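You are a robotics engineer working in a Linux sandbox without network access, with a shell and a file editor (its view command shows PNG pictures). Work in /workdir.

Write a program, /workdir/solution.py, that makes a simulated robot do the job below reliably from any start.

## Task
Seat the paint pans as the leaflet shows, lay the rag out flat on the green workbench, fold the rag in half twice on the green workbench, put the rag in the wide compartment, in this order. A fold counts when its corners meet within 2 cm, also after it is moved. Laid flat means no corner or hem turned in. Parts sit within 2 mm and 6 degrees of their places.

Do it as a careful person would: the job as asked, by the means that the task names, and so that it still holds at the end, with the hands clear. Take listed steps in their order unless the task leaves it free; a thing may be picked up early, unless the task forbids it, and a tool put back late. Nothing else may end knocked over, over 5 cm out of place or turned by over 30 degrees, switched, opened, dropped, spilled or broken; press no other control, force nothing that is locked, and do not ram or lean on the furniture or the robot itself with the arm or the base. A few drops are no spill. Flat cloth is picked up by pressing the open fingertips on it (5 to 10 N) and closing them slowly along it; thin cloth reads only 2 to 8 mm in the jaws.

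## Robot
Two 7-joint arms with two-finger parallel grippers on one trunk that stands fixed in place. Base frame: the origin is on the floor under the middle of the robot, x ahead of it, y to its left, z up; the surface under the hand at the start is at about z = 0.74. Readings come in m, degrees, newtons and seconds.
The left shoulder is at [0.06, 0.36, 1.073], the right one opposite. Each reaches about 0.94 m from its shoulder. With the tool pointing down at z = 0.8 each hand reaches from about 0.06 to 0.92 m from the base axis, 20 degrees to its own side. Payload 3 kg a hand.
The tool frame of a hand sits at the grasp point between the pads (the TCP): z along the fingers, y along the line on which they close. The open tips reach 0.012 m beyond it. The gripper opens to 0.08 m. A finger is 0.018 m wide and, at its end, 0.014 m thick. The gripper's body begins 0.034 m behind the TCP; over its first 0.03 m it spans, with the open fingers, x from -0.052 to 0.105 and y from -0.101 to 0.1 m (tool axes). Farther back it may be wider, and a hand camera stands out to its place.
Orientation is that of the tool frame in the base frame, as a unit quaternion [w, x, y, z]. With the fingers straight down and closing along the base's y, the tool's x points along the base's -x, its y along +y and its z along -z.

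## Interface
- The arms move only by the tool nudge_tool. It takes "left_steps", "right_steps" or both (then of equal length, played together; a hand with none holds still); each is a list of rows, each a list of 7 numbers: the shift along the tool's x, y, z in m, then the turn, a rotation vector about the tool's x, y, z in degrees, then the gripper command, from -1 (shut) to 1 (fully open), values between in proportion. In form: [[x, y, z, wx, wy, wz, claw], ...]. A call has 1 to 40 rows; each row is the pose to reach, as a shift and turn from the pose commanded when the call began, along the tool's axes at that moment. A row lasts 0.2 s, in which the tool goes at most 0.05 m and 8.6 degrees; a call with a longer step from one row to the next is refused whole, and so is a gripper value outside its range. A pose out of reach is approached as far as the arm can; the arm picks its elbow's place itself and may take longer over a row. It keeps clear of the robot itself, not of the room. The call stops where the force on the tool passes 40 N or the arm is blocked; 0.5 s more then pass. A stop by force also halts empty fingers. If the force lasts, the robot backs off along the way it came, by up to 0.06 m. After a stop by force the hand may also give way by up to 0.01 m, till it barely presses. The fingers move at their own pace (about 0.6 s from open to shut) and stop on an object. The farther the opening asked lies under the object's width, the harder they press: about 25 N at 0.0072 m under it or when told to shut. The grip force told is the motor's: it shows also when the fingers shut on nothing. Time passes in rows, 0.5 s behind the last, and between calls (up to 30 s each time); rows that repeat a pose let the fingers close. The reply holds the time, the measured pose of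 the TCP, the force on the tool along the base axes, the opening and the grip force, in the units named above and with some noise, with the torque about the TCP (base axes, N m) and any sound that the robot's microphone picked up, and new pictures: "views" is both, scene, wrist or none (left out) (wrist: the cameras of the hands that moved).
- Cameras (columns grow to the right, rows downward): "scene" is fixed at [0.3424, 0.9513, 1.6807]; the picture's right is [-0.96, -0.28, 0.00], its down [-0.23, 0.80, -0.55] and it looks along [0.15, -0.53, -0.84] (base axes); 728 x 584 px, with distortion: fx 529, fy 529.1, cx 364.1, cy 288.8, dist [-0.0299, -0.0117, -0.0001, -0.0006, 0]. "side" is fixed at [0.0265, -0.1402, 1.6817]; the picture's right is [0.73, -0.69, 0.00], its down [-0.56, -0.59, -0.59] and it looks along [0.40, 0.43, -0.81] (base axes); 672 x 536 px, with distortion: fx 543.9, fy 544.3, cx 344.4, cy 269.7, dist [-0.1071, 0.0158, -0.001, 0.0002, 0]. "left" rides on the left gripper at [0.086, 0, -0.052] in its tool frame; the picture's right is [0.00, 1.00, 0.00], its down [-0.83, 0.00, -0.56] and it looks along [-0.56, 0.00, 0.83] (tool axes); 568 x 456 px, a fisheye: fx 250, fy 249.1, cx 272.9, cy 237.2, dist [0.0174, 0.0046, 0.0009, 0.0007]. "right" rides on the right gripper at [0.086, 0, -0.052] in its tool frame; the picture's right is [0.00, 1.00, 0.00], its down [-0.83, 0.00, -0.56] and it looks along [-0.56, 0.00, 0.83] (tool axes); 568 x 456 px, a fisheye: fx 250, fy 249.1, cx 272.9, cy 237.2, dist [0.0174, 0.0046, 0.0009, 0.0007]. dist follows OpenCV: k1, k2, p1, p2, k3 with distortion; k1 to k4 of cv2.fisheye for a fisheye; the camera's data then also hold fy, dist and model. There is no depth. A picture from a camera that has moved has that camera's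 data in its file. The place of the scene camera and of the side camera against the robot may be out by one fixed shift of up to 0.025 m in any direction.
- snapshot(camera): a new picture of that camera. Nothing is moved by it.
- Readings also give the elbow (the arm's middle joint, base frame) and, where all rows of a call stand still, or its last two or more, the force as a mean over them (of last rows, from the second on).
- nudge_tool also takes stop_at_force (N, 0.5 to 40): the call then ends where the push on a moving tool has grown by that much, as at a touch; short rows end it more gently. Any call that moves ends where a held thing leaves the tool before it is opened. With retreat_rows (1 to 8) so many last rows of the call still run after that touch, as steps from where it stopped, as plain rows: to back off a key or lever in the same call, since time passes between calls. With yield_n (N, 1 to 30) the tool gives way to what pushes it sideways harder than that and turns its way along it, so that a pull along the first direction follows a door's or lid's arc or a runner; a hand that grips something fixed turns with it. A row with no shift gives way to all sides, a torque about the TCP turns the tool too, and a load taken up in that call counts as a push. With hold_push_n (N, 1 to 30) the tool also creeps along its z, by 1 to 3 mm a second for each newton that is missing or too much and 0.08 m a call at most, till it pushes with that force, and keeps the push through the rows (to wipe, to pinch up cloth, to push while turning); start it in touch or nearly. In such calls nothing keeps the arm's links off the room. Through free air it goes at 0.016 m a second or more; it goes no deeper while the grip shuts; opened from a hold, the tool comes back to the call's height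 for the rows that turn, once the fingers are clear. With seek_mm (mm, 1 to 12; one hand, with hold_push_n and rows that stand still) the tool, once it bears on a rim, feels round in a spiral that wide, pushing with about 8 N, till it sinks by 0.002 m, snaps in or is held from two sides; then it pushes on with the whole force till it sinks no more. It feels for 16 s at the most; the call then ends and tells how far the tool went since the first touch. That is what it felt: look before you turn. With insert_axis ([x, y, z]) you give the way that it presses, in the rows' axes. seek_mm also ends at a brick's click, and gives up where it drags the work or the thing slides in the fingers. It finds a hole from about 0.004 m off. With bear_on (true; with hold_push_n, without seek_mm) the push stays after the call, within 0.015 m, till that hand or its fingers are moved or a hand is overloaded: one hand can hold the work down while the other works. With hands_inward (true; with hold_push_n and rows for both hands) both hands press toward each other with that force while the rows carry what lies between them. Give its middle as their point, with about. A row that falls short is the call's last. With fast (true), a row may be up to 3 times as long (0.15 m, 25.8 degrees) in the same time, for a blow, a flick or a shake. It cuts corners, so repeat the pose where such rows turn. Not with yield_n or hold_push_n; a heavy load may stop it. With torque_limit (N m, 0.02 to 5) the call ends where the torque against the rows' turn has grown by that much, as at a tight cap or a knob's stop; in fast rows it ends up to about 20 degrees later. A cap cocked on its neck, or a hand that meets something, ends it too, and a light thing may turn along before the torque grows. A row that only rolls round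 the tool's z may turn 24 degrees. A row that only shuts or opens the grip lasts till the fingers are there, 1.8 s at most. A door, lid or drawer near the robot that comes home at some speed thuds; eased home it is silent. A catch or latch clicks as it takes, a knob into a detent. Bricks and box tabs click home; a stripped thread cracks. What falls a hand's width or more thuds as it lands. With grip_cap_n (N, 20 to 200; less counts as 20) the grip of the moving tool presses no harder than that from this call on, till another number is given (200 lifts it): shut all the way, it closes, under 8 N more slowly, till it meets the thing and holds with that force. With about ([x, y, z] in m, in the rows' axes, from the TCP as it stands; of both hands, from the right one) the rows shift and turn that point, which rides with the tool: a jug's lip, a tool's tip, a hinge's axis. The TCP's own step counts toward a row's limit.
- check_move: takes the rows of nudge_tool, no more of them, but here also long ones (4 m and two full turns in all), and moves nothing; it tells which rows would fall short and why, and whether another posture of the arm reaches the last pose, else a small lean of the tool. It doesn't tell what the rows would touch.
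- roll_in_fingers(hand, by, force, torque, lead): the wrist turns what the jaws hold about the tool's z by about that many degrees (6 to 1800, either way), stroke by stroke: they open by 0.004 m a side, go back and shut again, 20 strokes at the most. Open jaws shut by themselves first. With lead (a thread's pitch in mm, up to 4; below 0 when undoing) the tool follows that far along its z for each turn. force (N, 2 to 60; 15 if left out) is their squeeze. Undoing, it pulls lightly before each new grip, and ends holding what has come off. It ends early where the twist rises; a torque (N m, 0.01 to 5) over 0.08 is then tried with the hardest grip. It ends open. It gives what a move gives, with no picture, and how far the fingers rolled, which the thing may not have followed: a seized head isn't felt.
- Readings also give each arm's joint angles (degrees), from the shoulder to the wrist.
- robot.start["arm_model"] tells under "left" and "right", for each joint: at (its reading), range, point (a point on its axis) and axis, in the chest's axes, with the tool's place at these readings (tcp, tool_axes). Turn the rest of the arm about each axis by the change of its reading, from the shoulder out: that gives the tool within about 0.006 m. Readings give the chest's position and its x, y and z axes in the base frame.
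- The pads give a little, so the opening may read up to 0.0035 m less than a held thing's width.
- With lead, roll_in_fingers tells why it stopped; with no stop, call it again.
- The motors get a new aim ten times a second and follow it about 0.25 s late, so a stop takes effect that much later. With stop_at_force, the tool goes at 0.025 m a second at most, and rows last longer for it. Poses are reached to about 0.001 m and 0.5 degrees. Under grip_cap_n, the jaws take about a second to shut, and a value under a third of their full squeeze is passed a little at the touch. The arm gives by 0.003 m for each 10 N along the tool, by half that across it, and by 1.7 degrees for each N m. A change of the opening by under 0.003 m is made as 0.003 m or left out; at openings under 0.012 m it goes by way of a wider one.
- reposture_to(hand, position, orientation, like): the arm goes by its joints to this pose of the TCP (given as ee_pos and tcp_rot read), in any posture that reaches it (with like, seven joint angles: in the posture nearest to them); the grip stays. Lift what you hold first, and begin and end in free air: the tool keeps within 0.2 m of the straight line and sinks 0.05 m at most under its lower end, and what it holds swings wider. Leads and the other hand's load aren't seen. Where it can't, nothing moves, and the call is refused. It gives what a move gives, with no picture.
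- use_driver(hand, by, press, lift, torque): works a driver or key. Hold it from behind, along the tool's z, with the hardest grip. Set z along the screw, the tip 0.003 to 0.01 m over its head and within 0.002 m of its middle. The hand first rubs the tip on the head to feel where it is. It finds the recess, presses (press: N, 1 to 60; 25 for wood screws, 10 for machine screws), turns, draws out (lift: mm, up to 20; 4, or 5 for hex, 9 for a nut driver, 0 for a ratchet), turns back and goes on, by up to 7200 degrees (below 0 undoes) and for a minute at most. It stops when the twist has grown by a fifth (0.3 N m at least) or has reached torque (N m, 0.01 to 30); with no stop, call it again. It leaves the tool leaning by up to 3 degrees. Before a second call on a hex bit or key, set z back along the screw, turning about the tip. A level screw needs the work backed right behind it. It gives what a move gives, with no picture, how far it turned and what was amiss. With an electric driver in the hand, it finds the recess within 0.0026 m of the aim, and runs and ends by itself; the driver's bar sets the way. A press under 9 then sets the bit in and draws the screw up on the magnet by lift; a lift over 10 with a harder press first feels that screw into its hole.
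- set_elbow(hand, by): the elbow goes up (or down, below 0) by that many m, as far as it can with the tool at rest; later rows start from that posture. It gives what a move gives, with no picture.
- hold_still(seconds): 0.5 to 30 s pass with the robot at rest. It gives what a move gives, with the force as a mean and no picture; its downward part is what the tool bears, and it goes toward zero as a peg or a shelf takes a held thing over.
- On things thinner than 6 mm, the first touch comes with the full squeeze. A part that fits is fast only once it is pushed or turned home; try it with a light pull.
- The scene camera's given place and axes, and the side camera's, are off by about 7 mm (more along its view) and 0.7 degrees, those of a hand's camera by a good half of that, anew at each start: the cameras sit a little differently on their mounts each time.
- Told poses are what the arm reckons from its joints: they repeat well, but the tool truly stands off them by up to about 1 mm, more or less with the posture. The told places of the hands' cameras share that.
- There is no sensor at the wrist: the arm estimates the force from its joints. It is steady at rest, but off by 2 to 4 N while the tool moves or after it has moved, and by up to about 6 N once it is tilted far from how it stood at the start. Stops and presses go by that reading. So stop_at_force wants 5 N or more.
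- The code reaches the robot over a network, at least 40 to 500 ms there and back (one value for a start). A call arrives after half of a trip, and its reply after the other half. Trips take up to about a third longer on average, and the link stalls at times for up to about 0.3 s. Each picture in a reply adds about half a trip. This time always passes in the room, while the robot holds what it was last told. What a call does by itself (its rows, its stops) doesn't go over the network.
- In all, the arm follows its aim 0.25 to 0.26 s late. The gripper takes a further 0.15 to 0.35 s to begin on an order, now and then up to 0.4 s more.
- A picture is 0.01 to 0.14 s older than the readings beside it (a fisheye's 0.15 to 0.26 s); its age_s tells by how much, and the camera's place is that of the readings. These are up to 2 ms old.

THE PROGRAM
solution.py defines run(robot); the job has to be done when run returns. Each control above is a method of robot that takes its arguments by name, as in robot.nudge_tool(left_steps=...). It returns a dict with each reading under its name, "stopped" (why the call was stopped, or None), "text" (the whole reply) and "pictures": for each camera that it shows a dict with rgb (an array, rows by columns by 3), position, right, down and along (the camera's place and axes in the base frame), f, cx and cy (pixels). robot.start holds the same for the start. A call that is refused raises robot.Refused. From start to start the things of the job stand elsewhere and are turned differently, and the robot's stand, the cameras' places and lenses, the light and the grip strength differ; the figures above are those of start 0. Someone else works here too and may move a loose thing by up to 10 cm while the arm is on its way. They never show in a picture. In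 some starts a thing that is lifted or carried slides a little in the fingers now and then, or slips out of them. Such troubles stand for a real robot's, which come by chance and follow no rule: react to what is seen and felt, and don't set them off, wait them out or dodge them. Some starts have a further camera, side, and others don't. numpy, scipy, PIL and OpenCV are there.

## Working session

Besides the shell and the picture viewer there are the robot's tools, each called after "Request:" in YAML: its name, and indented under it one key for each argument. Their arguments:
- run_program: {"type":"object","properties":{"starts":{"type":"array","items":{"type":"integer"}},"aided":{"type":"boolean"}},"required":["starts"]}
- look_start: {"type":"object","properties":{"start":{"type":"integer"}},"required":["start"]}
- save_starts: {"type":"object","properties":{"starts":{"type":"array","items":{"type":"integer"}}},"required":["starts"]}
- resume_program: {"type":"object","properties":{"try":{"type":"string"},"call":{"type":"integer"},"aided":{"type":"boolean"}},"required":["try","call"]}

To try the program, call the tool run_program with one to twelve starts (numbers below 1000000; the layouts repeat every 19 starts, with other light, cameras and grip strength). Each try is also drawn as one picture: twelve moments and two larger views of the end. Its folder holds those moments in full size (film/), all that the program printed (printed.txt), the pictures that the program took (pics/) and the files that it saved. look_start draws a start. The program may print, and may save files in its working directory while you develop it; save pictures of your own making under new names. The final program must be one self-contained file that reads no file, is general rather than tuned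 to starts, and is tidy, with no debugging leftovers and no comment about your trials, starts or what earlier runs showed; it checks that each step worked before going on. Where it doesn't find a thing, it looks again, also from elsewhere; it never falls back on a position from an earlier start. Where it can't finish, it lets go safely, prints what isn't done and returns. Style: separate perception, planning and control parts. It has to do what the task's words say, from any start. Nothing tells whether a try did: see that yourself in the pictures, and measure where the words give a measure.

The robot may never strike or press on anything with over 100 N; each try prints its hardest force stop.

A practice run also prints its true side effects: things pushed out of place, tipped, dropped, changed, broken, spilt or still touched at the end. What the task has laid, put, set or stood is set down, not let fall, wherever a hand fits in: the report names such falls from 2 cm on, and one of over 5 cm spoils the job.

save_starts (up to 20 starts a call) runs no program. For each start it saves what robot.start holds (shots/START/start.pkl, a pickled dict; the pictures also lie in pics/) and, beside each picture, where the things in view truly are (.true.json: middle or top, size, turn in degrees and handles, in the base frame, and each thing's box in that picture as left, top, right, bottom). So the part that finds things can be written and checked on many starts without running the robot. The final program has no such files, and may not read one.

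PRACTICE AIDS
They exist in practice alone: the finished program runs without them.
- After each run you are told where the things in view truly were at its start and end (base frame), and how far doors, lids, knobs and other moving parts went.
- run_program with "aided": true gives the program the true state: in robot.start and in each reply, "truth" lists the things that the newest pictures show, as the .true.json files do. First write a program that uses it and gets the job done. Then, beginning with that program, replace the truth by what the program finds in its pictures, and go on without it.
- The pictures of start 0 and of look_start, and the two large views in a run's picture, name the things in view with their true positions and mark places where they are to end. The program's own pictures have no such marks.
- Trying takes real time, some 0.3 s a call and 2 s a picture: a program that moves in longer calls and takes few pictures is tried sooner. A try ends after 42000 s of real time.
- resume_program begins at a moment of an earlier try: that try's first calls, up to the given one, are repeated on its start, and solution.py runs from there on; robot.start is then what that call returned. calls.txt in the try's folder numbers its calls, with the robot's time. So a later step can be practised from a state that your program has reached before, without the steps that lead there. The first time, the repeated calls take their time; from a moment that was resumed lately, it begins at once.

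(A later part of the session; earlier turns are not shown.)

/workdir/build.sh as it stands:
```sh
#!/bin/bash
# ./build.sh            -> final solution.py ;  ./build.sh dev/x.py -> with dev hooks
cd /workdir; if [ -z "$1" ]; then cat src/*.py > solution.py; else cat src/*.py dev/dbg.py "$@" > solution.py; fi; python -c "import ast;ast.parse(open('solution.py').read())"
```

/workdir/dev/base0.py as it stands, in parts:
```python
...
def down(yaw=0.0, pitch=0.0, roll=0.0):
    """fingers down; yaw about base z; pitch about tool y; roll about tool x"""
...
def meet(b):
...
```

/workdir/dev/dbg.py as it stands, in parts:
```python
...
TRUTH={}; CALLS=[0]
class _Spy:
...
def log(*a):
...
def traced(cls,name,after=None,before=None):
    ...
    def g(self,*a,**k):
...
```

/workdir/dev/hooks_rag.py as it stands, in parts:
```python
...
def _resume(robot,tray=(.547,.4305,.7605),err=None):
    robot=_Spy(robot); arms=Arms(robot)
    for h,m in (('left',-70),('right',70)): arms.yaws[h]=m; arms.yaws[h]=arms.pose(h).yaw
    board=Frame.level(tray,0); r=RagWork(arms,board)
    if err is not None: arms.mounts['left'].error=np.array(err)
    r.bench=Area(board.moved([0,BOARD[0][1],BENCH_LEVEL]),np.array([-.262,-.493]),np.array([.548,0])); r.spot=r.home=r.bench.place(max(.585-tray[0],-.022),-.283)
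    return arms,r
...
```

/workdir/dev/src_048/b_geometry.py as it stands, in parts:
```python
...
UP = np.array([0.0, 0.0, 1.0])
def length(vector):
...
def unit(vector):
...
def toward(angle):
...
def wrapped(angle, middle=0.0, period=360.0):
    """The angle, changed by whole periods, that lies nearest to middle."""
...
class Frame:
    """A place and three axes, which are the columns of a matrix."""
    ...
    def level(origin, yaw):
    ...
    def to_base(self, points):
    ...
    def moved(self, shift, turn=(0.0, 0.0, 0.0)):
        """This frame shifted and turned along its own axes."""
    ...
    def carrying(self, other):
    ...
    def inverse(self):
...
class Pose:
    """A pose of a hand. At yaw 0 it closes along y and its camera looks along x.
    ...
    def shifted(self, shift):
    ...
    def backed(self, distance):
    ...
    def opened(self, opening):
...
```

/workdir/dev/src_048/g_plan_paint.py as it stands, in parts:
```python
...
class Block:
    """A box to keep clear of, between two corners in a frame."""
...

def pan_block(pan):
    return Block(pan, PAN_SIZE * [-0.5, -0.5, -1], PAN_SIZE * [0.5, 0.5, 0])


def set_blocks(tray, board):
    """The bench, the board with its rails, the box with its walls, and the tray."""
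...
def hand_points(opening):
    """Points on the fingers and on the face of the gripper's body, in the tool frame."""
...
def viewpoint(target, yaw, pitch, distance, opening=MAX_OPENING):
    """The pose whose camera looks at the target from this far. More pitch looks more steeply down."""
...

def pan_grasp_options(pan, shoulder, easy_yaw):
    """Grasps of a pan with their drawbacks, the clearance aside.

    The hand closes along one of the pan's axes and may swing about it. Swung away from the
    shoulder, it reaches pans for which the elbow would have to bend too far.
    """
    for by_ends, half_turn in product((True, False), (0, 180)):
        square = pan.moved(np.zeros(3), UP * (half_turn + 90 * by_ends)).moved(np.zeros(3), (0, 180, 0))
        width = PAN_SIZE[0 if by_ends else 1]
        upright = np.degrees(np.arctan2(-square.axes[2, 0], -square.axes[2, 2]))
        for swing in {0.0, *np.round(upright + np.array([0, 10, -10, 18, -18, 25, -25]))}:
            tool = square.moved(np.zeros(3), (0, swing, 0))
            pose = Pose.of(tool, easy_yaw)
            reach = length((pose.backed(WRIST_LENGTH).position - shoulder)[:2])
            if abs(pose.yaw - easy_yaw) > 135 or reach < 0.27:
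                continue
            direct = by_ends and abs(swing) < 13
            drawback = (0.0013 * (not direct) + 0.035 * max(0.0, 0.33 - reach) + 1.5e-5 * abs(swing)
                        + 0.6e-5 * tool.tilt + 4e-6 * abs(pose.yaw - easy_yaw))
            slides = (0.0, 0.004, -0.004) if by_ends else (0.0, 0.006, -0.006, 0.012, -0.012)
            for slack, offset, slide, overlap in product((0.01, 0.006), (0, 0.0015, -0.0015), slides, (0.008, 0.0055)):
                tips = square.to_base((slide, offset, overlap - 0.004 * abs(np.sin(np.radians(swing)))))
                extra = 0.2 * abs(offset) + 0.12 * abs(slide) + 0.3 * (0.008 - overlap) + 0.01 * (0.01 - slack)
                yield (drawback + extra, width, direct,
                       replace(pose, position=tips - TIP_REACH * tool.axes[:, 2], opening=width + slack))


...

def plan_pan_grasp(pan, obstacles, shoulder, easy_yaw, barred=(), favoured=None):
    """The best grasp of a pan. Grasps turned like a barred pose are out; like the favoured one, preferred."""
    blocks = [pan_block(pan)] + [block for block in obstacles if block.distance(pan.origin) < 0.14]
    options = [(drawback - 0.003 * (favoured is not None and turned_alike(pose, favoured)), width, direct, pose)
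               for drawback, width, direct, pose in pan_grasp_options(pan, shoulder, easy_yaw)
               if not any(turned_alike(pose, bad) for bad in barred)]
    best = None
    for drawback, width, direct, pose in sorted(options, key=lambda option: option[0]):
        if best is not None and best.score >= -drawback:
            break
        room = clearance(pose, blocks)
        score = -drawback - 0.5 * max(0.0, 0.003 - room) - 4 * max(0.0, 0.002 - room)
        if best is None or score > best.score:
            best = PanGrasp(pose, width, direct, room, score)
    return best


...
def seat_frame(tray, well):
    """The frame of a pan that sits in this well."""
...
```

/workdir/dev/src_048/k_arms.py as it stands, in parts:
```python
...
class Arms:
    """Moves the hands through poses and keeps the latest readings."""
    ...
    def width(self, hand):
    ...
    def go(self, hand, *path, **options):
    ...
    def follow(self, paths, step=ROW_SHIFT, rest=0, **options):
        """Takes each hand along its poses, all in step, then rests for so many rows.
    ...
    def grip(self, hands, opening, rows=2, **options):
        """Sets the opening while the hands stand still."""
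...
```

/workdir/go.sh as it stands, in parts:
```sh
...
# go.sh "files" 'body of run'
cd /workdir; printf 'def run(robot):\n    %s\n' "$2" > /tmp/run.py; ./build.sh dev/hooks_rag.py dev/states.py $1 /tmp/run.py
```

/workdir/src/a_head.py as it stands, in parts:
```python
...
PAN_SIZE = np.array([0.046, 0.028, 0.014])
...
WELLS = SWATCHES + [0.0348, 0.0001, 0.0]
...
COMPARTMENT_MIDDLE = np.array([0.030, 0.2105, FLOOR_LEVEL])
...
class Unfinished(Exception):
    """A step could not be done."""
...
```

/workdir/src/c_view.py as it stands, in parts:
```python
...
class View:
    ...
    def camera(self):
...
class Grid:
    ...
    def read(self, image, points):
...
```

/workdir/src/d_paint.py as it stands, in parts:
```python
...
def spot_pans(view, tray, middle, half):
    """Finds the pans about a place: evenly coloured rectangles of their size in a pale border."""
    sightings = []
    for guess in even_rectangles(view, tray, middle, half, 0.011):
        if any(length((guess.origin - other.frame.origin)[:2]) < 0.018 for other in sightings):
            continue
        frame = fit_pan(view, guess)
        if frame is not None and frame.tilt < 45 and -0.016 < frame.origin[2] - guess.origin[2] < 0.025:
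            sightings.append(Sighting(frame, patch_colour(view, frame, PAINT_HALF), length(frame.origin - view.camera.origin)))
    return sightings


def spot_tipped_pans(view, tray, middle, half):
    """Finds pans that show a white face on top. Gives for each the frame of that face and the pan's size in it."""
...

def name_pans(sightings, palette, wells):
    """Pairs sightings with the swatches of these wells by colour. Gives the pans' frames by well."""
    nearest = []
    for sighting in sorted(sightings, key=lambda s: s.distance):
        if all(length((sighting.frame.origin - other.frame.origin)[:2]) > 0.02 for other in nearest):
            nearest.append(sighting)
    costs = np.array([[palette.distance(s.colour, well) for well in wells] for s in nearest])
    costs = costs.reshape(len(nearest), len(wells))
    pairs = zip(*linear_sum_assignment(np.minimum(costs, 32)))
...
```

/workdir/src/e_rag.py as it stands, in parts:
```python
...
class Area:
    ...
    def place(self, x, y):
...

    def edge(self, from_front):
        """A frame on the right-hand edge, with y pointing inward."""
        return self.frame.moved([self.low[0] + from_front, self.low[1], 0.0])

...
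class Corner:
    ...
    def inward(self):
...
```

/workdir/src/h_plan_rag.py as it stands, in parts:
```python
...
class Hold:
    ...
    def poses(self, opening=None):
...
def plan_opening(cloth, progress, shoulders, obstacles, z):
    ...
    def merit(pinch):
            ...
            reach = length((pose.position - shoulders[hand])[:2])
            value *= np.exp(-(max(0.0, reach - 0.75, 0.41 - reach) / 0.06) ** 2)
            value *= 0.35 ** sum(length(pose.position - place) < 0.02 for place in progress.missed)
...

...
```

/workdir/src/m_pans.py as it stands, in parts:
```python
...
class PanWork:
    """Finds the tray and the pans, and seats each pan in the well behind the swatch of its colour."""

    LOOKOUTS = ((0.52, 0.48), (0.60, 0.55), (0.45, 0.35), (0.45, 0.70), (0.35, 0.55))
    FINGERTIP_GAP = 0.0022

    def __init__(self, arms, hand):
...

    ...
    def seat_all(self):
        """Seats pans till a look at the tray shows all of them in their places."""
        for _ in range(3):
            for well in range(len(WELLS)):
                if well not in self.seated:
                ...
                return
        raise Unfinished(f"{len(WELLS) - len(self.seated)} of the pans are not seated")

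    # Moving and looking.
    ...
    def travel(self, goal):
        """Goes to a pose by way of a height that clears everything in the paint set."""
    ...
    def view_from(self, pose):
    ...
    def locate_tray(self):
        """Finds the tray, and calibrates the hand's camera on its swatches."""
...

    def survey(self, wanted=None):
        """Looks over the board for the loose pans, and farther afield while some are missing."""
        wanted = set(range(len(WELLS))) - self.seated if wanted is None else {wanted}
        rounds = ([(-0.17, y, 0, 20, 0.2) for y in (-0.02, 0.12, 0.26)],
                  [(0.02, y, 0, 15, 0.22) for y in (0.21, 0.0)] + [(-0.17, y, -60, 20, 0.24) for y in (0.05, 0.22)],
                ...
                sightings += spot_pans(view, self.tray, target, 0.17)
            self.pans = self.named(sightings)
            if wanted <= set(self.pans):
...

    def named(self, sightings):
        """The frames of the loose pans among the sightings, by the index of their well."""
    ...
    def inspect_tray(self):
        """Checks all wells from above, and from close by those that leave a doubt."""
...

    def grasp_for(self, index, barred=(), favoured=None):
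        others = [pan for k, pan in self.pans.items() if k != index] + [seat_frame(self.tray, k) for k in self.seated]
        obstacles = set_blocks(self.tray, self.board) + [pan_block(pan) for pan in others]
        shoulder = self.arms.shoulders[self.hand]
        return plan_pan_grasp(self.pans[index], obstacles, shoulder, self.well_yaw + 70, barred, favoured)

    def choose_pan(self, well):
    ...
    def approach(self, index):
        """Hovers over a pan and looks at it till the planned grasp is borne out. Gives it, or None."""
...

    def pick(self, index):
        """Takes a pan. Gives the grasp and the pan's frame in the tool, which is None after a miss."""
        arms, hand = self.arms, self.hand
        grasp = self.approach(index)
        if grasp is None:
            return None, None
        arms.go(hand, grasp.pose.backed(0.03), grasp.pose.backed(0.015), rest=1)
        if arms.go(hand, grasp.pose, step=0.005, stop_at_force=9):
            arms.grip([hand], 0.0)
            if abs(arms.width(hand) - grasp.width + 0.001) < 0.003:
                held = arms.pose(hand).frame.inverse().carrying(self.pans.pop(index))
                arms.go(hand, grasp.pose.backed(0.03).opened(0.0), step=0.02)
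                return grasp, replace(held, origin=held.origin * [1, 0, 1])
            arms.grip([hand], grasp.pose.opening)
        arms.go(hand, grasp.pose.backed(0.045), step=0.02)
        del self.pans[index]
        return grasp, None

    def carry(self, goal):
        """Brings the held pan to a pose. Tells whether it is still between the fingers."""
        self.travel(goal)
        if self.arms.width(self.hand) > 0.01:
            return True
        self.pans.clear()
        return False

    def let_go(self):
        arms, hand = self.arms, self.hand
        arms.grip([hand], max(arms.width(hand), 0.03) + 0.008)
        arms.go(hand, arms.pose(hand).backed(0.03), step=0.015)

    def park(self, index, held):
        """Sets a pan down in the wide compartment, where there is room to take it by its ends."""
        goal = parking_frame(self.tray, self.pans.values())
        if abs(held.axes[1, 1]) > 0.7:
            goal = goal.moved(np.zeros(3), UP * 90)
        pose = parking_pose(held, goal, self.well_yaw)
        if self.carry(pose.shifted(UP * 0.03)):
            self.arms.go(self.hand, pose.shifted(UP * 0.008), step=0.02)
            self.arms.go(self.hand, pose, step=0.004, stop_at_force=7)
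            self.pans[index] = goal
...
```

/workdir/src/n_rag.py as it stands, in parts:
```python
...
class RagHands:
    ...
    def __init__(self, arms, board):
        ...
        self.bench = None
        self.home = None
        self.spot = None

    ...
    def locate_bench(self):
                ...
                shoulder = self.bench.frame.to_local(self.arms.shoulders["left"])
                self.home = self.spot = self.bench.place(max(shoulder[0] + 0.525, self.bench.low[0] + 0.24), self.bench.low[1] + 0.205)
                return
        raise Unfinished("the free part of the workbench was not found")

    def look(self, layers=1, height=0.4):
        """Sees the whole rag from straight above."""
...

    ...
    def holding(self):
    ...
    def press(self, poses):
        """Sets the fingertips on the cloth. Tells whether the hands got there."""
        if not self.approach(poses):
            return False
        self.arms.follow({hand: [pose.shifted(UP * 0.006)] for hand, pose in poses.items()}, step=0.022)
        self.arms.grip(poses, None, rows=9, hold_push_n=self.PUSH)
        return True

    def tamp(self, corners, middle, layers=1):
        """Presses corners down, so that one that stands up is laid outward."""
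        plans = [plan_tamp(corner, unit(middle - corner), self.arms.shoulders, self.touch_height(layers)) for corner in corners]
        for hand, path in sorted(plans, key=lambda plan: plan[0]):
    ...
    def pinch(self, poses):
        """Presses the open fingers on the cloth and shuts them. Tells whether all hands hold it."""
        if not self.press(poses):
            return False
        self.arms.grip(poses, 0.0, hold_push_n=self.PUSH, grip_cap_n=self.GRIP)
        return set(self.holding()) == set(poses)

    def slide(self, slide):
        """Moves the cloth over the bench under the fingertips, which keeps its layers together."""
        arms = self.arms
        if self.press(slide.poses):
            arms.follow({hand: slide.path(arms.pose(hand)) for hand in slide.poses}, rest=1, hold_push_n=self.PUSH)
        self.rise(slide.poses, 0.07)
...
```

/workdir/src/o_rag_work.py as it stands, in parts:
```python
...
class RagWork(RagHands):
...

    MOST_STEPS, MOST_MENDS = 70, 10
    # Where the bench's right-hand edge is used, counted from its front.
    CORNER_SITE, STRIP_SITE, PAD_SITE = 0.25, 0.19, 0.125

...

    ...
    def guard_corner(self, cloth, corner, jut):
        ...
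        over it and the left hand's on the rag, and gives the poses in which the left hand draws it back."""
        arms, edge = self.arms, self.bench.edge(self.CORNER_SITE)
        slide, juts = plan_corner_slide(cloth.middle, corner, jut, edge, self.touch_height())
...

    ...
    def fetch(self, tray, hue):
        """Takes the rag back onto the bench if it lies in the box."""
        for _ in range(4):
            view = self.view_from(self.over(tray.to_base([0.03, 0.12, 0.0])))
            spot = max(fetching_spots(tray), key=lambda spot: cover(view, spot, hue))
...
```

```bash
cd /workdir && python - <<'E'
s=open('src/d_paint.py').read()
s=s.replace('''def name_pans(''','''def place_tipped_pan(views, tray, near):
    """The top face and the size of a tipped pan, placed where the lines of sight to it meet. None unless two views show it."""
    seen = [(frame, size, unit(frame.origin - view.camera.origin)) for view in views
            for frame, size in spot_tipped_pans(view, tray, near, 0.06) if length((frame.origin - near)[:2]) < 0.025]
    if len(seen) < 2:
        return None
    weights = [np.eye(3) - 0.985 * np.outer(sight, sight) for _, _, sight in seen]
    middle = np.linalg.solve(sum(weights), sum(weight @ frame.origin for weight, (frame, _, _) in zip(weights, seen)))
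    frame, size, _ = min(seen, key=lambda item: length(item[0].origin - middle))
    return Frame.level(middle, frame.yaw) if frame.tilt < 12 else replace(frame, origin=middle), size


def name_pans(''')
open('src/d_paint.py','w').write(s)

s=open('src/g_plan_paint.py').read()
s=s.replace('''def pan_block(pan):
    return Block(pan, PAN_SIZE * [-0.5, -0.5, -1], PAN_SIZE * [0.5, 0.5, 0])''','''def pan_block(pan, size=PAN_SIZE):
    return Block(pan, size * [-0.5, -0.5, -1], size * [0.5, 0.5, 0])''')
s=s.replace("def pan_grasp_options(pan, shoulder, easy_yaw):","def pan_grasp_options(pan, size, shoulder, easy_yaw):").replace("width = PAN_SIZE[0 if by_ends else 1]","width = size[0 if by_ends else 1]")
s=s.replace("def plan_pan_grasp(pan, obstacles, shoulder, easy_yaw, barred=(), favoured=None):","def plan_pan_grasp(pan, obstacles, shoulder, easy_yaw, barred=(), favoured=None, size=PAN_SIZE):")
s=s.replace("blocks = [pan_block(pan)] + [block","blocks = [pan_block(pan, size)] + [block").replace("in pan_grasp_options(pan, shoulder, easy_yaw)","in pan_grasp_options(pan, size, shoulder, easy_yaw)")
s=s.rstrip('\n')+'''


def rolling_start(pan, near_yaw):
    """A way to take a tipped pan by its ends that leaves the hand most room to roll it."""
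    yaw = wrapped(pan.yaw + 90, near_yaw, 180)
    return Pose(pan.origin, yaw, -10 * toward(yaw))


def plan_roll(held, size, tray, yaw):
    """The pose that lets a tipped pan down in the wide compartment, rolled onto its next face if it is held by its ends."""
    site = tray.to_base(COMPARTMENT_MIDDLE + [0.0, -0.02, 0.0])
    by_ends = abs(held.axes[1, 0]) > 0.7
    pose = Pose(site, yaw, (64 if size[1] > size[2] else 40) * toward(yaw)) if by_ends else Pose(site, yaw + 90)
    corners = held.to_base(size * np.array(list(product((-0.5, 0.5), (-0.5, 0.5), (-1, 0)))))
    lowest = pose.frame.to_base(np.concatenate([corners, hand_points(size[0])]))[:, 2].min()
    return pose.shifted(UP * (site[2] + 0.003 - lowest))
'''
open('src/g_plan_paint.py','w').write(s)

s=open('src/m_pans.py').read()
s=s.replace('''    FINGERTIP_GAP = 0.0022
''','''    # Looks over the paint set, ever farther afield: x and y on the tray, turn, pitch, distance.
    SWEEPS = ([(-0.17, y, 0, 20, 0.2) for y in (-0.02, 0.12, 0.26)],
              [(0.02, y, 0, 15, 0.22) for y in (0.21, 0.0)] + [(-0.17, y, -60, 20, 0.24) for y in (0.05, 0.22)],
              [(x, y, 0, 20, 0.24) for y in (0.42, -0.2) for x in (-0.17, 0.02)])
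    FINGERTIP_GAP = 0.0022
''')
a=s.index("        rounds = ([(-0.17"); b=s.index("            self.pans = self.named(sightings)")
s=s[:a]+'''        sightings = []
        for spots in self.SWEEPS:
            for view, target in self.sweep(spots):
                sightings += spot_pans(view, self.tray, target, 0.17)
'''+s[b:]
s=s.replace('''    def survey(self, wanted=None):''','''    def sweep(self, spots):
        """Looks at these spots in turn, giving each view with its target."""
        for x, y, turn, pitch, distance in spots:
            target = self.tray.to_base([x, y, 0.0])
            yield self.view_from(viewpoint(target, self.well_yaw + 90 + turn, pitch, distance)), target

    def find_tipped(self):
        """Looks for a pan that lies on its side or upside down. Gives the frame of its top face and its size, or None."""
        near, middle, far = self.SWEEPS
        known = [seat_frame(self.tray, well).origin for well in self.seated]
        for view, target in self.sweep(middle + near + [(-0.1, y, -90, 28, 0.2) for y in (-0.04, 0.1, 0.24)] + far):
            for frame, _ in spot_tipped_pans(view, self.tray, target, 0.17):
                if any(length((frame.origin - place)[:2]) < 0.012 for place in known):
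                    continue
                known.append(frame.origin)
                views = [self.view_from(viewpoint(frame.origin, self.well_yaw + turn, pitch, 0.16))
                         for turn, pitch in ((0, 15), (0, 28), (90, 28), (90, 15), (170, 18))]
                tipped = place_tipped_pan(views, self.tray, frame.origin)
                if tipped is not None:
                    return tipped
        return None

    def survey(self, wanted=None):''')
s=s.replace('''        for _ in range(3):
            for well in range(len(WELLS)):''','''        for _ in range(4):
            for well in range(len(WELLS)):''')
s=s.replace('''                return
        raise Unfinished(f"{len(WELLS) - len(self.seated)}''','''                return
            self.turn_up()
        raise Unfinished(f"{len(WELLS) - len(self.seated)}''')
s=s.replace('''    def grasp_for(self, index, barred=(), favoured=None):
        others = [pan for k, pan in self.pans.items() if k != index] + [seat_frame(self.tray, k) for k in self.seated]
        obstacles = set_blocks(self.tray, self.board) + [pan_block(pan) for pan in others]
        shoulder = self.arms.shoulders[self.hand]
        return plan_pan_grasp(self.pans[index], obstacles, shoulder, self.well_yaw + 70, barred, favoured)
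''','''    def obstacles(self, but=None):
        others = [pan for k, pan in self.pans.items() if k != but] + [seat_frame(self.tray, k) for k in self.seated]
        return set_blocks(self.tray, self.board) + [pan_block(pan) for pan in others]

    def grasp_for(self, index, barred=(), favoured=None):
        return plan_pan_grasp(self.pans[index], self.obstacles(index), self.arms.shoulders[self.hand], self.well_yaw + 70, barred, favoured)
''')
a=s.index("    def pick(self, index):"); b=s.index("    def carry(self, goal):")
s=s[:a]+'''    def pick(self, index):
        """Takes a pan. Gives the grasp and the pan's frame in the tool, which is None after a miss."""
        grasp = self.approach(index)
        return grasp, grasp and self.take(grasp, self.pans.pop(index))

    def take(self, grasp, pan):
        """Grips a pan from just over it and lifts it. Gives its frame in the tool, or None after a miss."""
        arms, hand = self.arms, self.hand
        arms.go(hand, grasp.pose.backed(0.03), grasp.pose.backed(0.015), rest=1)
        if arms.go(hand, grasp.pose, step=0.005, stop_at_force=9):
            arms.grip([hand], 0.0)
            if abs(arms.width(hand) - grasp.width + 0.001) < 0.003:
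                held = arms.pose(hand).frame.inverse().carrying(pan)
                arms.go(hand, grasp.pose.backed(0.03).opened(0.0), step=0.02)
                return replace(held, origin=held.origin * [1, 0, 1])
            arms.grip([hand], grasp.pose.opening)
        arms.go(hand, grasp.pose.backed(0.045), step=0.02)
        return None

    def turn_up(self):
        """Rolls a pan that has tipped over from face to face, always the same way, till its paint is on top."""
        arms, hand = self.arms, self.hand
        for _ in range(7):
            tipped = self.find_tipped()
            if tipped is None:
                return
            pan, size = tipped
            grasp = plan_pan_grasp(pan, self.obstacles(), arms.shoulders[hand], self.well_yaw + 70,
                                   favoured=rolling_start(pan, self.well_yaw), size=size)
            held = self.take(grasp, pan) if grasp and self.travel(grasp.pose.backed(0.045)) else None
            pose = held and plan_roll(held, size, self.tray, self.well_yaw)
            if pose and self.carry(pose.shifted(UP * 0.03)):
                arms.go(hand, pose, step=0.005, stop_at_force=9)
                self.let_go()
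            view, target = next(self.sweep(self.SWEEPS[1]))
            self.pans = self.named(spot_pans(view, self.tray, target, 0.17))
            if self.pans:
                return

'''+s[b:]
open('src/m_pans.py','w').write(s)

# rag: keep the work sites away from the left shoulder
s=open('src/e_rag.py').read()
s=s.replace('''    def edge(self, from_front):
        """A frame on the right-hand edge, with y pointing inward."""
        return self.frame.moved([self.low[0] + from_front, self.low[1], 0.0])''','''    def edge(self, x):
        """A frame on the right-hand edge, with y pointing inward."""
        return self.frame.moved([x, self.low[1], 0.0])''')
open('src/e_rag.py','w').write(s)
s=open('src/n_rag.py').read()
s=s.replace("        self.home = None\n","        self.front = None\n        self.home = None\n")
s=s.replace('''                self.home = self.spot = self.bench.place(max(shoulder[0] + 0.525, self.bench.low[0] + 0.24), self.bench.low[1] + 0.205)
''','''                self.front = max(self.bench.low[0], shoulder[0] + 0.225)
                self.home = self.spot = self.bench.place(max(shoulder[0] + 0.525, self.front + 0.24), self.bench.low[1] + 0.205)
''')
s=s.replace('''    def look(self, layers=1, height=0.4):''','''    def edge(self, site):
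        """The frame on the bench's right-hand edge at a site, counted from as near the front as the arms work well."""
        return self.bench.edge(self.front + site)

    def look(self, layers=1, height=0.4):''')
open('src/n_rag.py','w').write(s)
s=open('src/o_rag_work.py').read()
s=s.replace("self.bench.edge(self.","self.edge(self.").replace("    # Where the bench's right-hand edge is used, counted from its front.\n","    # Where the bench's right-hand edge is used.\n").replace("= 0.25, 0.19, 0.125","= 0.28, 0.19, 0.125")
open('src/o_rag_work.py','w').write(s)
s=open('src/h_plan_rag.py').read()
s=s.replace("0.41 - reach) / 0.06","0.44 - reach) / 0.06")
open('src/h_plan_rag.py','w').write(s)
s=open('dev/hooks_rag.py').read()
s=s.replace("r.spot=r.home=r.bench.place(","r.front=max(-.262,.285-tray[0]); r.spot=r.home=r.bench.place(")
open('dev/hooks_rag.py','w').write(s)
E
cat > dev/tipped.py <<'E'
def _tp(s,r):
    log('tipped',None if r is None else (np.round(r[0].origin*1e3),round(r[0].yaw),round(r[0].tilt),r[1][1]),'true',[(n[:4],t['middle']) for n,t in TRUTH.items() if n.endswith('pan') and n.split()[0] in _W])
traced(PanWork,'find_tipped',_tp)
traced(PanWork,'take',lambda s,r,g,p: log('  take',r is not None,np.round(g.pose.position*1e3),'yaw %.0f'%g.pose.yaw,np.round(g.pose.lean),'w %.0f room %.1f'%(g.width*1e3,g.room*1e3)))
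_W=('pink','black')
def run(robot):
    robot=_Spy(robot); arms=Arms(robot); arms.yaws['left']=-70; arms.yaws['left']=arms.pose('left').yaw
    w=PanWork(arms,'left'); w.locate_tray(); w.inspect_tray(); log('seated',w.seated); w.turn_up(); w.seat_all(); log('DONE')
E
./build.sh dev/tipped.py
```

```text
(no output)
```

Request:
resume_program:
  try: "070_start80"
  call: 237
  aided: true

```text
start 80: the program crashed; ended at 454 s after 28 calls; force stops 0; side effects: none; picture: runs/071_start80/film.png
truly, at the start (base frame, m): yellow paint pan middle [0.408, 0.63, 0.756], turned 1.0 degrees; orange paint pan middle [0.306, 0.555, 0.752], turned -150.0 degrees; red paint pan middle [0.408, 0.466, 0.756], turned 0.0 degrees; pink paint pan middle [0.345, 0.384, 0.756], turned 2.0 degrees; purple paint pan middle [0.343, 0.74, 0.756], turned 60.0 degrees; blue paint pan middle [0.408, 0.384, 0.756], turned 3.0 degrees; teal paint pan middle [0.408, 0.548, 0.756], turned -3.0 degrees; green paint pan middle [0.323, 0.48, 0.756], turned 124.0 degrees; brown paint pan middle [0.324, 0.663, 0.756], turned -89.0 degrees; black paint pan middle [0.408, 0.712, 0.756], turned -2.0 degrees; rag middle [0.551, 0.077, 0.766], its own corners [[0.604, 0.088, 0.749], [0.542, 0.174, 0.745], [0.616, 0.124, 0.774], [0.56, -0.044, 0.742]], 19% lying open; green workbench top [0.707, 0.518, 0.74], turned 90.0 degrees; wide compartment top [0.577, 0.642, 0.755], turned 90.0 degrees; paint board middle [0.515, 0.548, 0.75], turned -90.0 degrees; sketch box middle [0.577, 0.548, 0.761], turned -90.0 degrees
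truly, at the end (base frame, m): yellow paint pan middle [0.633, 0.499, 0.762], turned -91.0 degrees; orange paint pan middle [0.634, 0.465, 0.762], turned 90.0 degrees; red paint pan middle [0.633, 0.431, 0.762], turned -90.0 degrees; pink paint pan middle [0.433, 0.377, 0.756], turned 179.0 degrees; purple paint pan middle [0.634, 0.363, 0.762], turned -90.0 degrees; blue paint pan middle [0.532, 0.499, 0.762], turned -90.0 degrees; teal paint pan middle [0.532, 0.465, 0.762], turned -90.0 degrees; green paint pan middle [0.531, 0.431, 0.762], turned 90.0 degrees; brown paint pan middle [0.531, 0.398, 0.762], turned -90.0 degrees; black paint pan middle [0.532, 0.364, 0.762], turned -90.0 degrees; rag middle [0.551, 0.077, 0.766], its own corners [[0.604, 0.088, 0.749], [0.542, 0.174, 0.745], [0.616, 0.124, 0.774], [0.56, -0.044, 0.742]], 19% lying open; green workbench top [0.707, 0.518, 0.74], turned 90.0 degrees; wide compartment top [0.577, 0.642, 0.755], turned 90.0 degrees; paint board middle [0.515, 0.548, 0.75], turned -90.0 degrees; sketch box middle [0.577, 0.548, 0.761], turned -90.0 degrees; paint leaflet middle [0.854, 0.446, 0.873], turned -96.0 degrees
Traceback (most recent call last):
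  File "solution.py", line 2446, in run
    w=PanWork(arms,'left'); w.locate_tray(); w.inspect_tray(); log('seated',w.seated); w.turn_up(); w.seat_all(); log('DONE')
                                                                                       ~~~~~~~~~^^
  File "solution.py", line 1866, in turn_up
    tipped = self.find_tipped()
  File "solution.py", line 2436, in g
    if after: after(self,r,*a)
              ~~~~~^^^^^^^^^^^
  File "solution.py", line 2440, in _tp
    log('tipped',None if r is None else (np.round(r[0].origin*1e3),round(r[0].yaw),round(r[0].tilt),r[1][1]),'true',[(n[:4],t['middle']) for n,t in TRUTH.items() if n.endswith('pan') and n.split()[0] in _W])
                                                                                                                            ~^^^^^^^^^^
KeyError: 'middle'
```

```bash
cd /workdir && cat $(ls -d runs/*_start80 | tail -1)/log.txt | cut -c1-170 | head -30
```

```text
[14] seated {0, 2, 3, 4, 5, 6, 7, 8, 9}
```

```bash
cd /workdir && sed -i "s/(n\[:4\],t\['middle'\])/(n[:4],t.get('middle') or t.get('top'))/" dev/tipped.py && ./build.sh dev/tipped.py
```

```text
(no output)
```

Request:
resume_program:
  try: "070_start80"
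  call: 237
  aided: true

```text
start 80: the program ran to its end; ended at 627 s after 123 calls; force stops 0; side effects: none; picture: runs/072_start80/film.png
truly, at the start (base frame, m): yellow paint pan middle [0.408, 0.63, 0.756], turned 1.0 degrees; orange paint pan middle [0.306, 0.555, 0.752], turned -150.0 degrees; red paint pan middle [0.408, 0.466, 0.756], turned 0.0 degrees; pink paint pan middle [0.345, 0.384, 0.756], turned 2.0 degrees; purple paint pan middle [0.343, 0.74, 0.756], turned 60.0 degrees; blue paint pan middle [0.408, 0.384, 0.756], turned 3.0 degrees; teal paint pan middle [0.408, 0.548, 0.756], turned -3.0 degrees; green paint pan middle [0.323, 0.48, 0.756], turned 124.0 degrees; brown paint pan middle [0.324, 0.663, 0.756], turned -89.0 degrees; black paint pan middle [0.408, 0.712, 0.756], turned -2.0 degrees; rag middle [0.551, 0.077, 0.766], its own corners [[0.604, 0.088, 0.749], [0.542, 0.174, 0.745], [0.616, 0.124, 0.774], [0.56, -0.044, 0.742]], 19% lying open; green workbench top [0.707, 0.518, 0.74], turned 90.0 degrees; wide compartment top [0.577, 0.642, 0.755], turned 90.0 degrees; paint board middle [0.515, 0.548, 0.75], turned -90.0 degrees; sketch box middle [0.577, 0.548, 0.761], turned -90.0 degrees
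truly, at the end (base frame, m): yellow paint pan middle [0.634, 0.499, 0.762], turned -91.0 degrees; orange paint pan middle [0.634, 0.465, 0.762], turned 90.0 degrees; red paint pan middle [0.633, 0.431, 0.762], turned -90.0 degrees; pink paint pan middle [0.634, 0.397, 0.762], turned -90.0 degrees; purple paint pan middle [0.634, 0.363, 0.762], turned -90.0 degrees; blue paint pan middle [0.532, 0.499, 0.762], turned -90.0 degrees; teal paint pan middle [0.532, 0.464, 0.762], turned -90.0 degrees; green paint pan middle [0.532, 0.431, 0.762], turned 90.0 degrees; brown paint pan middle [0.532, 0.397, 0.762], turned -90.0 degrees; black paint pan middle [0.532, 0.363, 0.762], turned -90.0 degrees; rag middle [0.551, 0.077, 0.766], its own corners [[0.604, 0.088, 0.749], [0.542, 0.174, 0.745], [0.616, 0.124, 0.774], [0.56, -0.044, 0.742]], 19% lying open; green workbench top [0.707, 0.518, 0.74], turned 90.0 degrees; wide compartment top [0.577, 0.642, 0.755], turned 90.0 degrees; sketch box middle [0.578, 0.548, 0.761], turned -90.0 degrees; paint board middle [0.515, 0.548, 0.75], turned -90.0 degrees; paint leaflet middle [0.854, 0.446, 0.873], turned -96.0 degrees
```

```bash
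cd /workdir && cat $(ls -d runs/*_start80 | tail -1)/log.txt | cut -c1-170 | head -30
```

```text
[14] seated {0, 2, 3, 4, 5, 6, 7, 9}
[28] tipped (array([432., 377., 761.]), 89, 0, np.float64(0.028)) true [('pink', None), ('blac', None)]
[33]   take True [430. 377. 766.] yaw -1 [-10.   0.] w 46 room 3.5
[67] tipped (array([578., 621., 781.]), 175, 0, np.float64(0.014)) true [('pink', None), ('blac', None)]
[73]   take True [579. 623. 785.] yaw -95 [ 1. 10.] w 46 room 5.0
[85]   take True [575. 633. 772.] yaw -78 [-0.  0.] w 46 room 5.0
[108]   take True [532. 466. 775.] yaw -90 [-0.  0.] w 46 room 2.4
[123] DONE
```

Request:
resume_program:
  try: "070_start86"
  call: 252

```text
start 86: the program ran to its end; ended at 492 s after 58 calls; force stops 0; side effects: none; picture: runs/073_start86/film.png
truly, at the start (base frame, m): yellow paint pan middle [0.408, 0.63, 0.756], turned 1.0 degrees; orange paint pan middle [0.308, 0.547, 0.753], turned -102.0 degrees; red paint pan middle [0.408, 0.495, 0.756], turned 73.0 degrees; pink paint pan middle [0.345, 0.384, 0.756], turned 2.0 degrees; purple paint pan middle [0.322, 0.702, 0.756], turned 107.0 degrees; blue paint pan middle [0.408, 0.384, 0.756], turned 3.0 degrees; teal paint pan middle [0.414, 0.562, 0.756], turned 133.0 degrees; green paint pan middle [0.329, 0.48, 0.756], turned 100.0 degrees; brown paint pan middle [0.326, 0.618, 0.756], turned 142.0 degrees; black paint pan middle [0.379, 0.737, 0.756], turned 177.0 degrees; rag middle [0.507, 0.028, 0.766], its own corners [[0.549, 0.032, 0.741], [0.5, 0.139, 0.743], [0.57, 0.082, 0.806], [0.477, -0.115, 0.741]], 23% lying open; green workbench top [0.707, 0.518, 0.74], turned 90.0 degrees; wide compartment top [0.577, 0.641, 0.755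], turned 90.0 degrees; paint board middle [0.515, 0.548, 0.75], turned -90.0 degrees; sketch box middle [0.577, 0.548, 0.761], turned -90.0 degrees; paint leaflet middle [0.848, 0.458, 0.873], turned -93.0 degrees
truly, at the end (base frame, m): yellow paint pan middle [0.63, 0.494, 0.762], turned -89.0 degrees; orange paint pan middle [0.631, 0.461, 0.762], turned 91.0 degrees; red paint pan middle [0.631, 0.427, 0.762], turned -89.0 degrees; pink paint pan middle [0.631, 0.393, 0.762], turned -90.0 degrees; purple paint pan middle [0.631, 0.359, 0.762], turned 91.0 degrees; blue paint pan middle [0.528, 0.494, 0.762], turned -90.0 degrees; teal paint pan middle [0.529, 0.46, 0.762], turned 91.0 degrees; green paint pan middle [0.53, 0.425, 0.762], turned 90.0 degrees; brown paint pan middle [0.529, 0.392, 0.762], turned 90.0 degrees; black paint pan middle [0.53, 0.357, 0.762], turned 90.0 degrees; rag middle [0.507, 0.028, 0.766], its own corners [[0.549, 0.032, 0.741], [0.5, 0.139, 0.743], [0.57, 0.082, 0.806], [0.477, -0.115, 0.741]], 23% lying open; green workbench top [0.707, 0.518, 0.74], turned 90.0 degrees; wide compartment top [0.573, 0.637, 0.755], turned 91.0 degrees; sketch box middle [0.574, 0.543, 0.761], turned -89.0 degrees; paint board middle [0.515, 0.548, 0.75], turned -90.0 degrees; paint leaflet middle [0.848, 0.458, 0.873], turned -93.0 degrees
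```

```bash
cd /workdir; cat $(ls -d runs/*_start86 | tail -1)/log.txt | cut -c1-110 | head -14; for s in 76 84 93 94; do echo "## $s"; grep -B3 "SETBACK the rag is not folded$" runs/070_start$s/log.txt | grep -v "== \|^--" | sed -E 's/the commanded pose.*//' | cut -c1-125; done
```

```text
[14] seated {0, 1, 2, 3, 4, 6, 7, 8, 9}
[28] tipped (array([441., 513., 776.]), 94, 0, np.float64(0.014)) true []
[33]   take True [437. 513. 780.] yaw 4 [-0. -0.] w 46 room 2.9
[45]   take True [571. 613. 771.] yaw -91 [0. 0.] w 46 room 5.0
[58] DONE
## 76
[370]   curls est [ 0 -1  1  1] true [1 1 1 1]
[375]   pinch False l [439 146 759] y-46 w2.7 r [627 -51 759] y134 w0.0  c2@157 c3@155
## 84
[510]   curls est [5 1 6 0] true [ 9  1 20  1]
[515]   pinch False l [550 101 759] y-89 w2.6 r [ 556 -166  759] y91 w0.0  c2@154 c3@140
## 93
[300]   curls est [1 1 1 1] true [1 1 1 2]
[305]   pinch False l [566 192 759] y-92 w0.0 r [555 -78 759] y88 w2.5  c0@155 c1@156
[340]   curls est [2 1 3 2] true [2 1 1 1]
[345]   pinch False l [486 197 759] y-47 w0.0 r [671  -4 759] y133 w3.1  c3@153 c2@151
[499]   curls est [1 1 1 2] true [1 1 1 1]
[504]   pinch False l [498 198 759] y-49 w0.0 r [675  -7 759] y131 w3.4  c3@155 c2@155
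## 94
[404]   curls est [1 0 1 5] true [2 1 1 1]
[409]   pinch False l [511 234 760] y-90 w0.0 r [510 -37 760] y90 w3.4  c0@157 c1@155
```

```bash
cd /workdir && python - <<'E'
s=open('src/n_rag.py').read()
s=s.replace('''        if not self.approach(poses):
            return False
        self.arms.follow({hand: [pose.shifted(UP * 0.006)] for hand, pose in poses.items()}, step=0.022)
        self.arms.grip(poses, None, rows=9, hold_push_n=self.PUSH)
        return True
''','''        if not self.approach(poses):
            return False
        self.touch_down(poses, self.PUSH)
        return True

    def touch_down(self, poses, push):
        self.arms.follow({hand: [pose.shifted(UP * 0.006)] for hand, pose in poses.items()}, step=0.022)
        self.arms.grip(poses, None, rows=9, hold_push_n=push)
''')
s=s.replace('''        self.arms.grip(poses, 0.0, hold_push_n=self.PUSH, grip_cap_n=self.GRIP)
        return set''','''        self.arms.grip(poses, 0.0, hold_push_n=self.PUSH, grip_cap_n=self.GRIP)
        for _ in range(2):
            for hand in sorted(set(poses) - set(self.holding())):
                self.arms.go(hand, poses[hand].shifted(UP * 0.015).opened(None))
                self.arms.grip([hand], poses[hand].opening)
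                self.touch_down({hand: poses[hand]}, self.FIRM_PUSH)
                self.arms.grip([hand], 0.0, hold_push_n=self.FIRM_PUSH, grip_cap_n=self.GRIP)
        return set''')
s=s.replace('''"""Presses the open fingers on the cloth and shuts them. Tells whether all hands hold it."""''','''"""Presses the open fingers on the cloth and shuts them, more firmly again after a miss. Tells whether all hands hold it."""''')
open('src/n_rag.py','w').write(s)
E
echo "## 84"; awk -F'[][]' '$2>=516 && $2<=612' runs/070_start84/log.txt | grep -E "look|curls|uncurl|turn out|arc" | sed -E 's/ x \[.*\] y \[[^]]*\]//' | cut -c1-130 | tail -9; echo "## 93"; awk -F'[][]' '$2>=575 && $2<=621' runs/070_start93/log.txt | grep -E "take|slide|stopped|FAIL|SHORT" | cut -c1-130 | head -7; echo "## 76"; awk -F'[][]' '$2>=432 && $2<=470' runs/070_start76/log.txt | grep -E "take|slide|stopped|FAIL|SHORT" | cut -c1-130 | head -6
```

```text
## 84
[534] look 27 L1 size 0.94 [316 307 317 313]  open 0.95 0.76 ears OPEN [ 9 11  8  4] z [ 1  9  1 20] t 1132
[548] look 28 L1 size 0.93 [315 302 287 315]  open 0.93 0.76 ears  t 1178
[563] look 29 L1 size 0.99 [313 311 309 315]  open 1.0 0.75 ears FLAT [2 1 7 1] z [ 1 10  1  5] t 1220
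[565]   curls est [2 7 1 4] true [ 1 10  1  5]
[577] look 31 L2 size 0.50 [157 317 156 314]  gap 13 z [ 1 12  2  1] top 17 t 1259
[586] look 32 L2 size 0.44 [281 155 279 158] cut gap 18 z [-7 11  2  1] top 16 t 1281
[594]   arc far 38 span 316 gap 10 z [15 22  2  1] top 28
[599] look 33 L4 size 0.25 [148 155 161 158]  gap 60 z [10  9  4  1] top 22 t 1315
[607] look 34 L4 size 0.25 [149 155 160 157]  gap 62 z [5 4 2 1] top 16 t 1336
## 93
[577]   slide [534  64] [458 -72] 134
[587]   slide [440 -57] [458 -72] 28
[596]   slide [441 -57] [458 -72] 27
[605]   slide [440 -57] [458 -72] 27
[614]   slide [440 -57] [458 -72] 27
[621] == SETBACK the folded rag could not be taken up
## 76
[434]   slide [485  16] [ 408 -120] 134
[442]   slide [ 391 -112] [ 408 -120] 21
[449]   slide [ 398 -118] [ 408 -120] 12
[456]   slide [ 400 -118] [ 408 -120] 11
[463]   slide [ 405 -119] [ 408 -120] 7
[470] == SETBACK the folded rag could not be taken up
```

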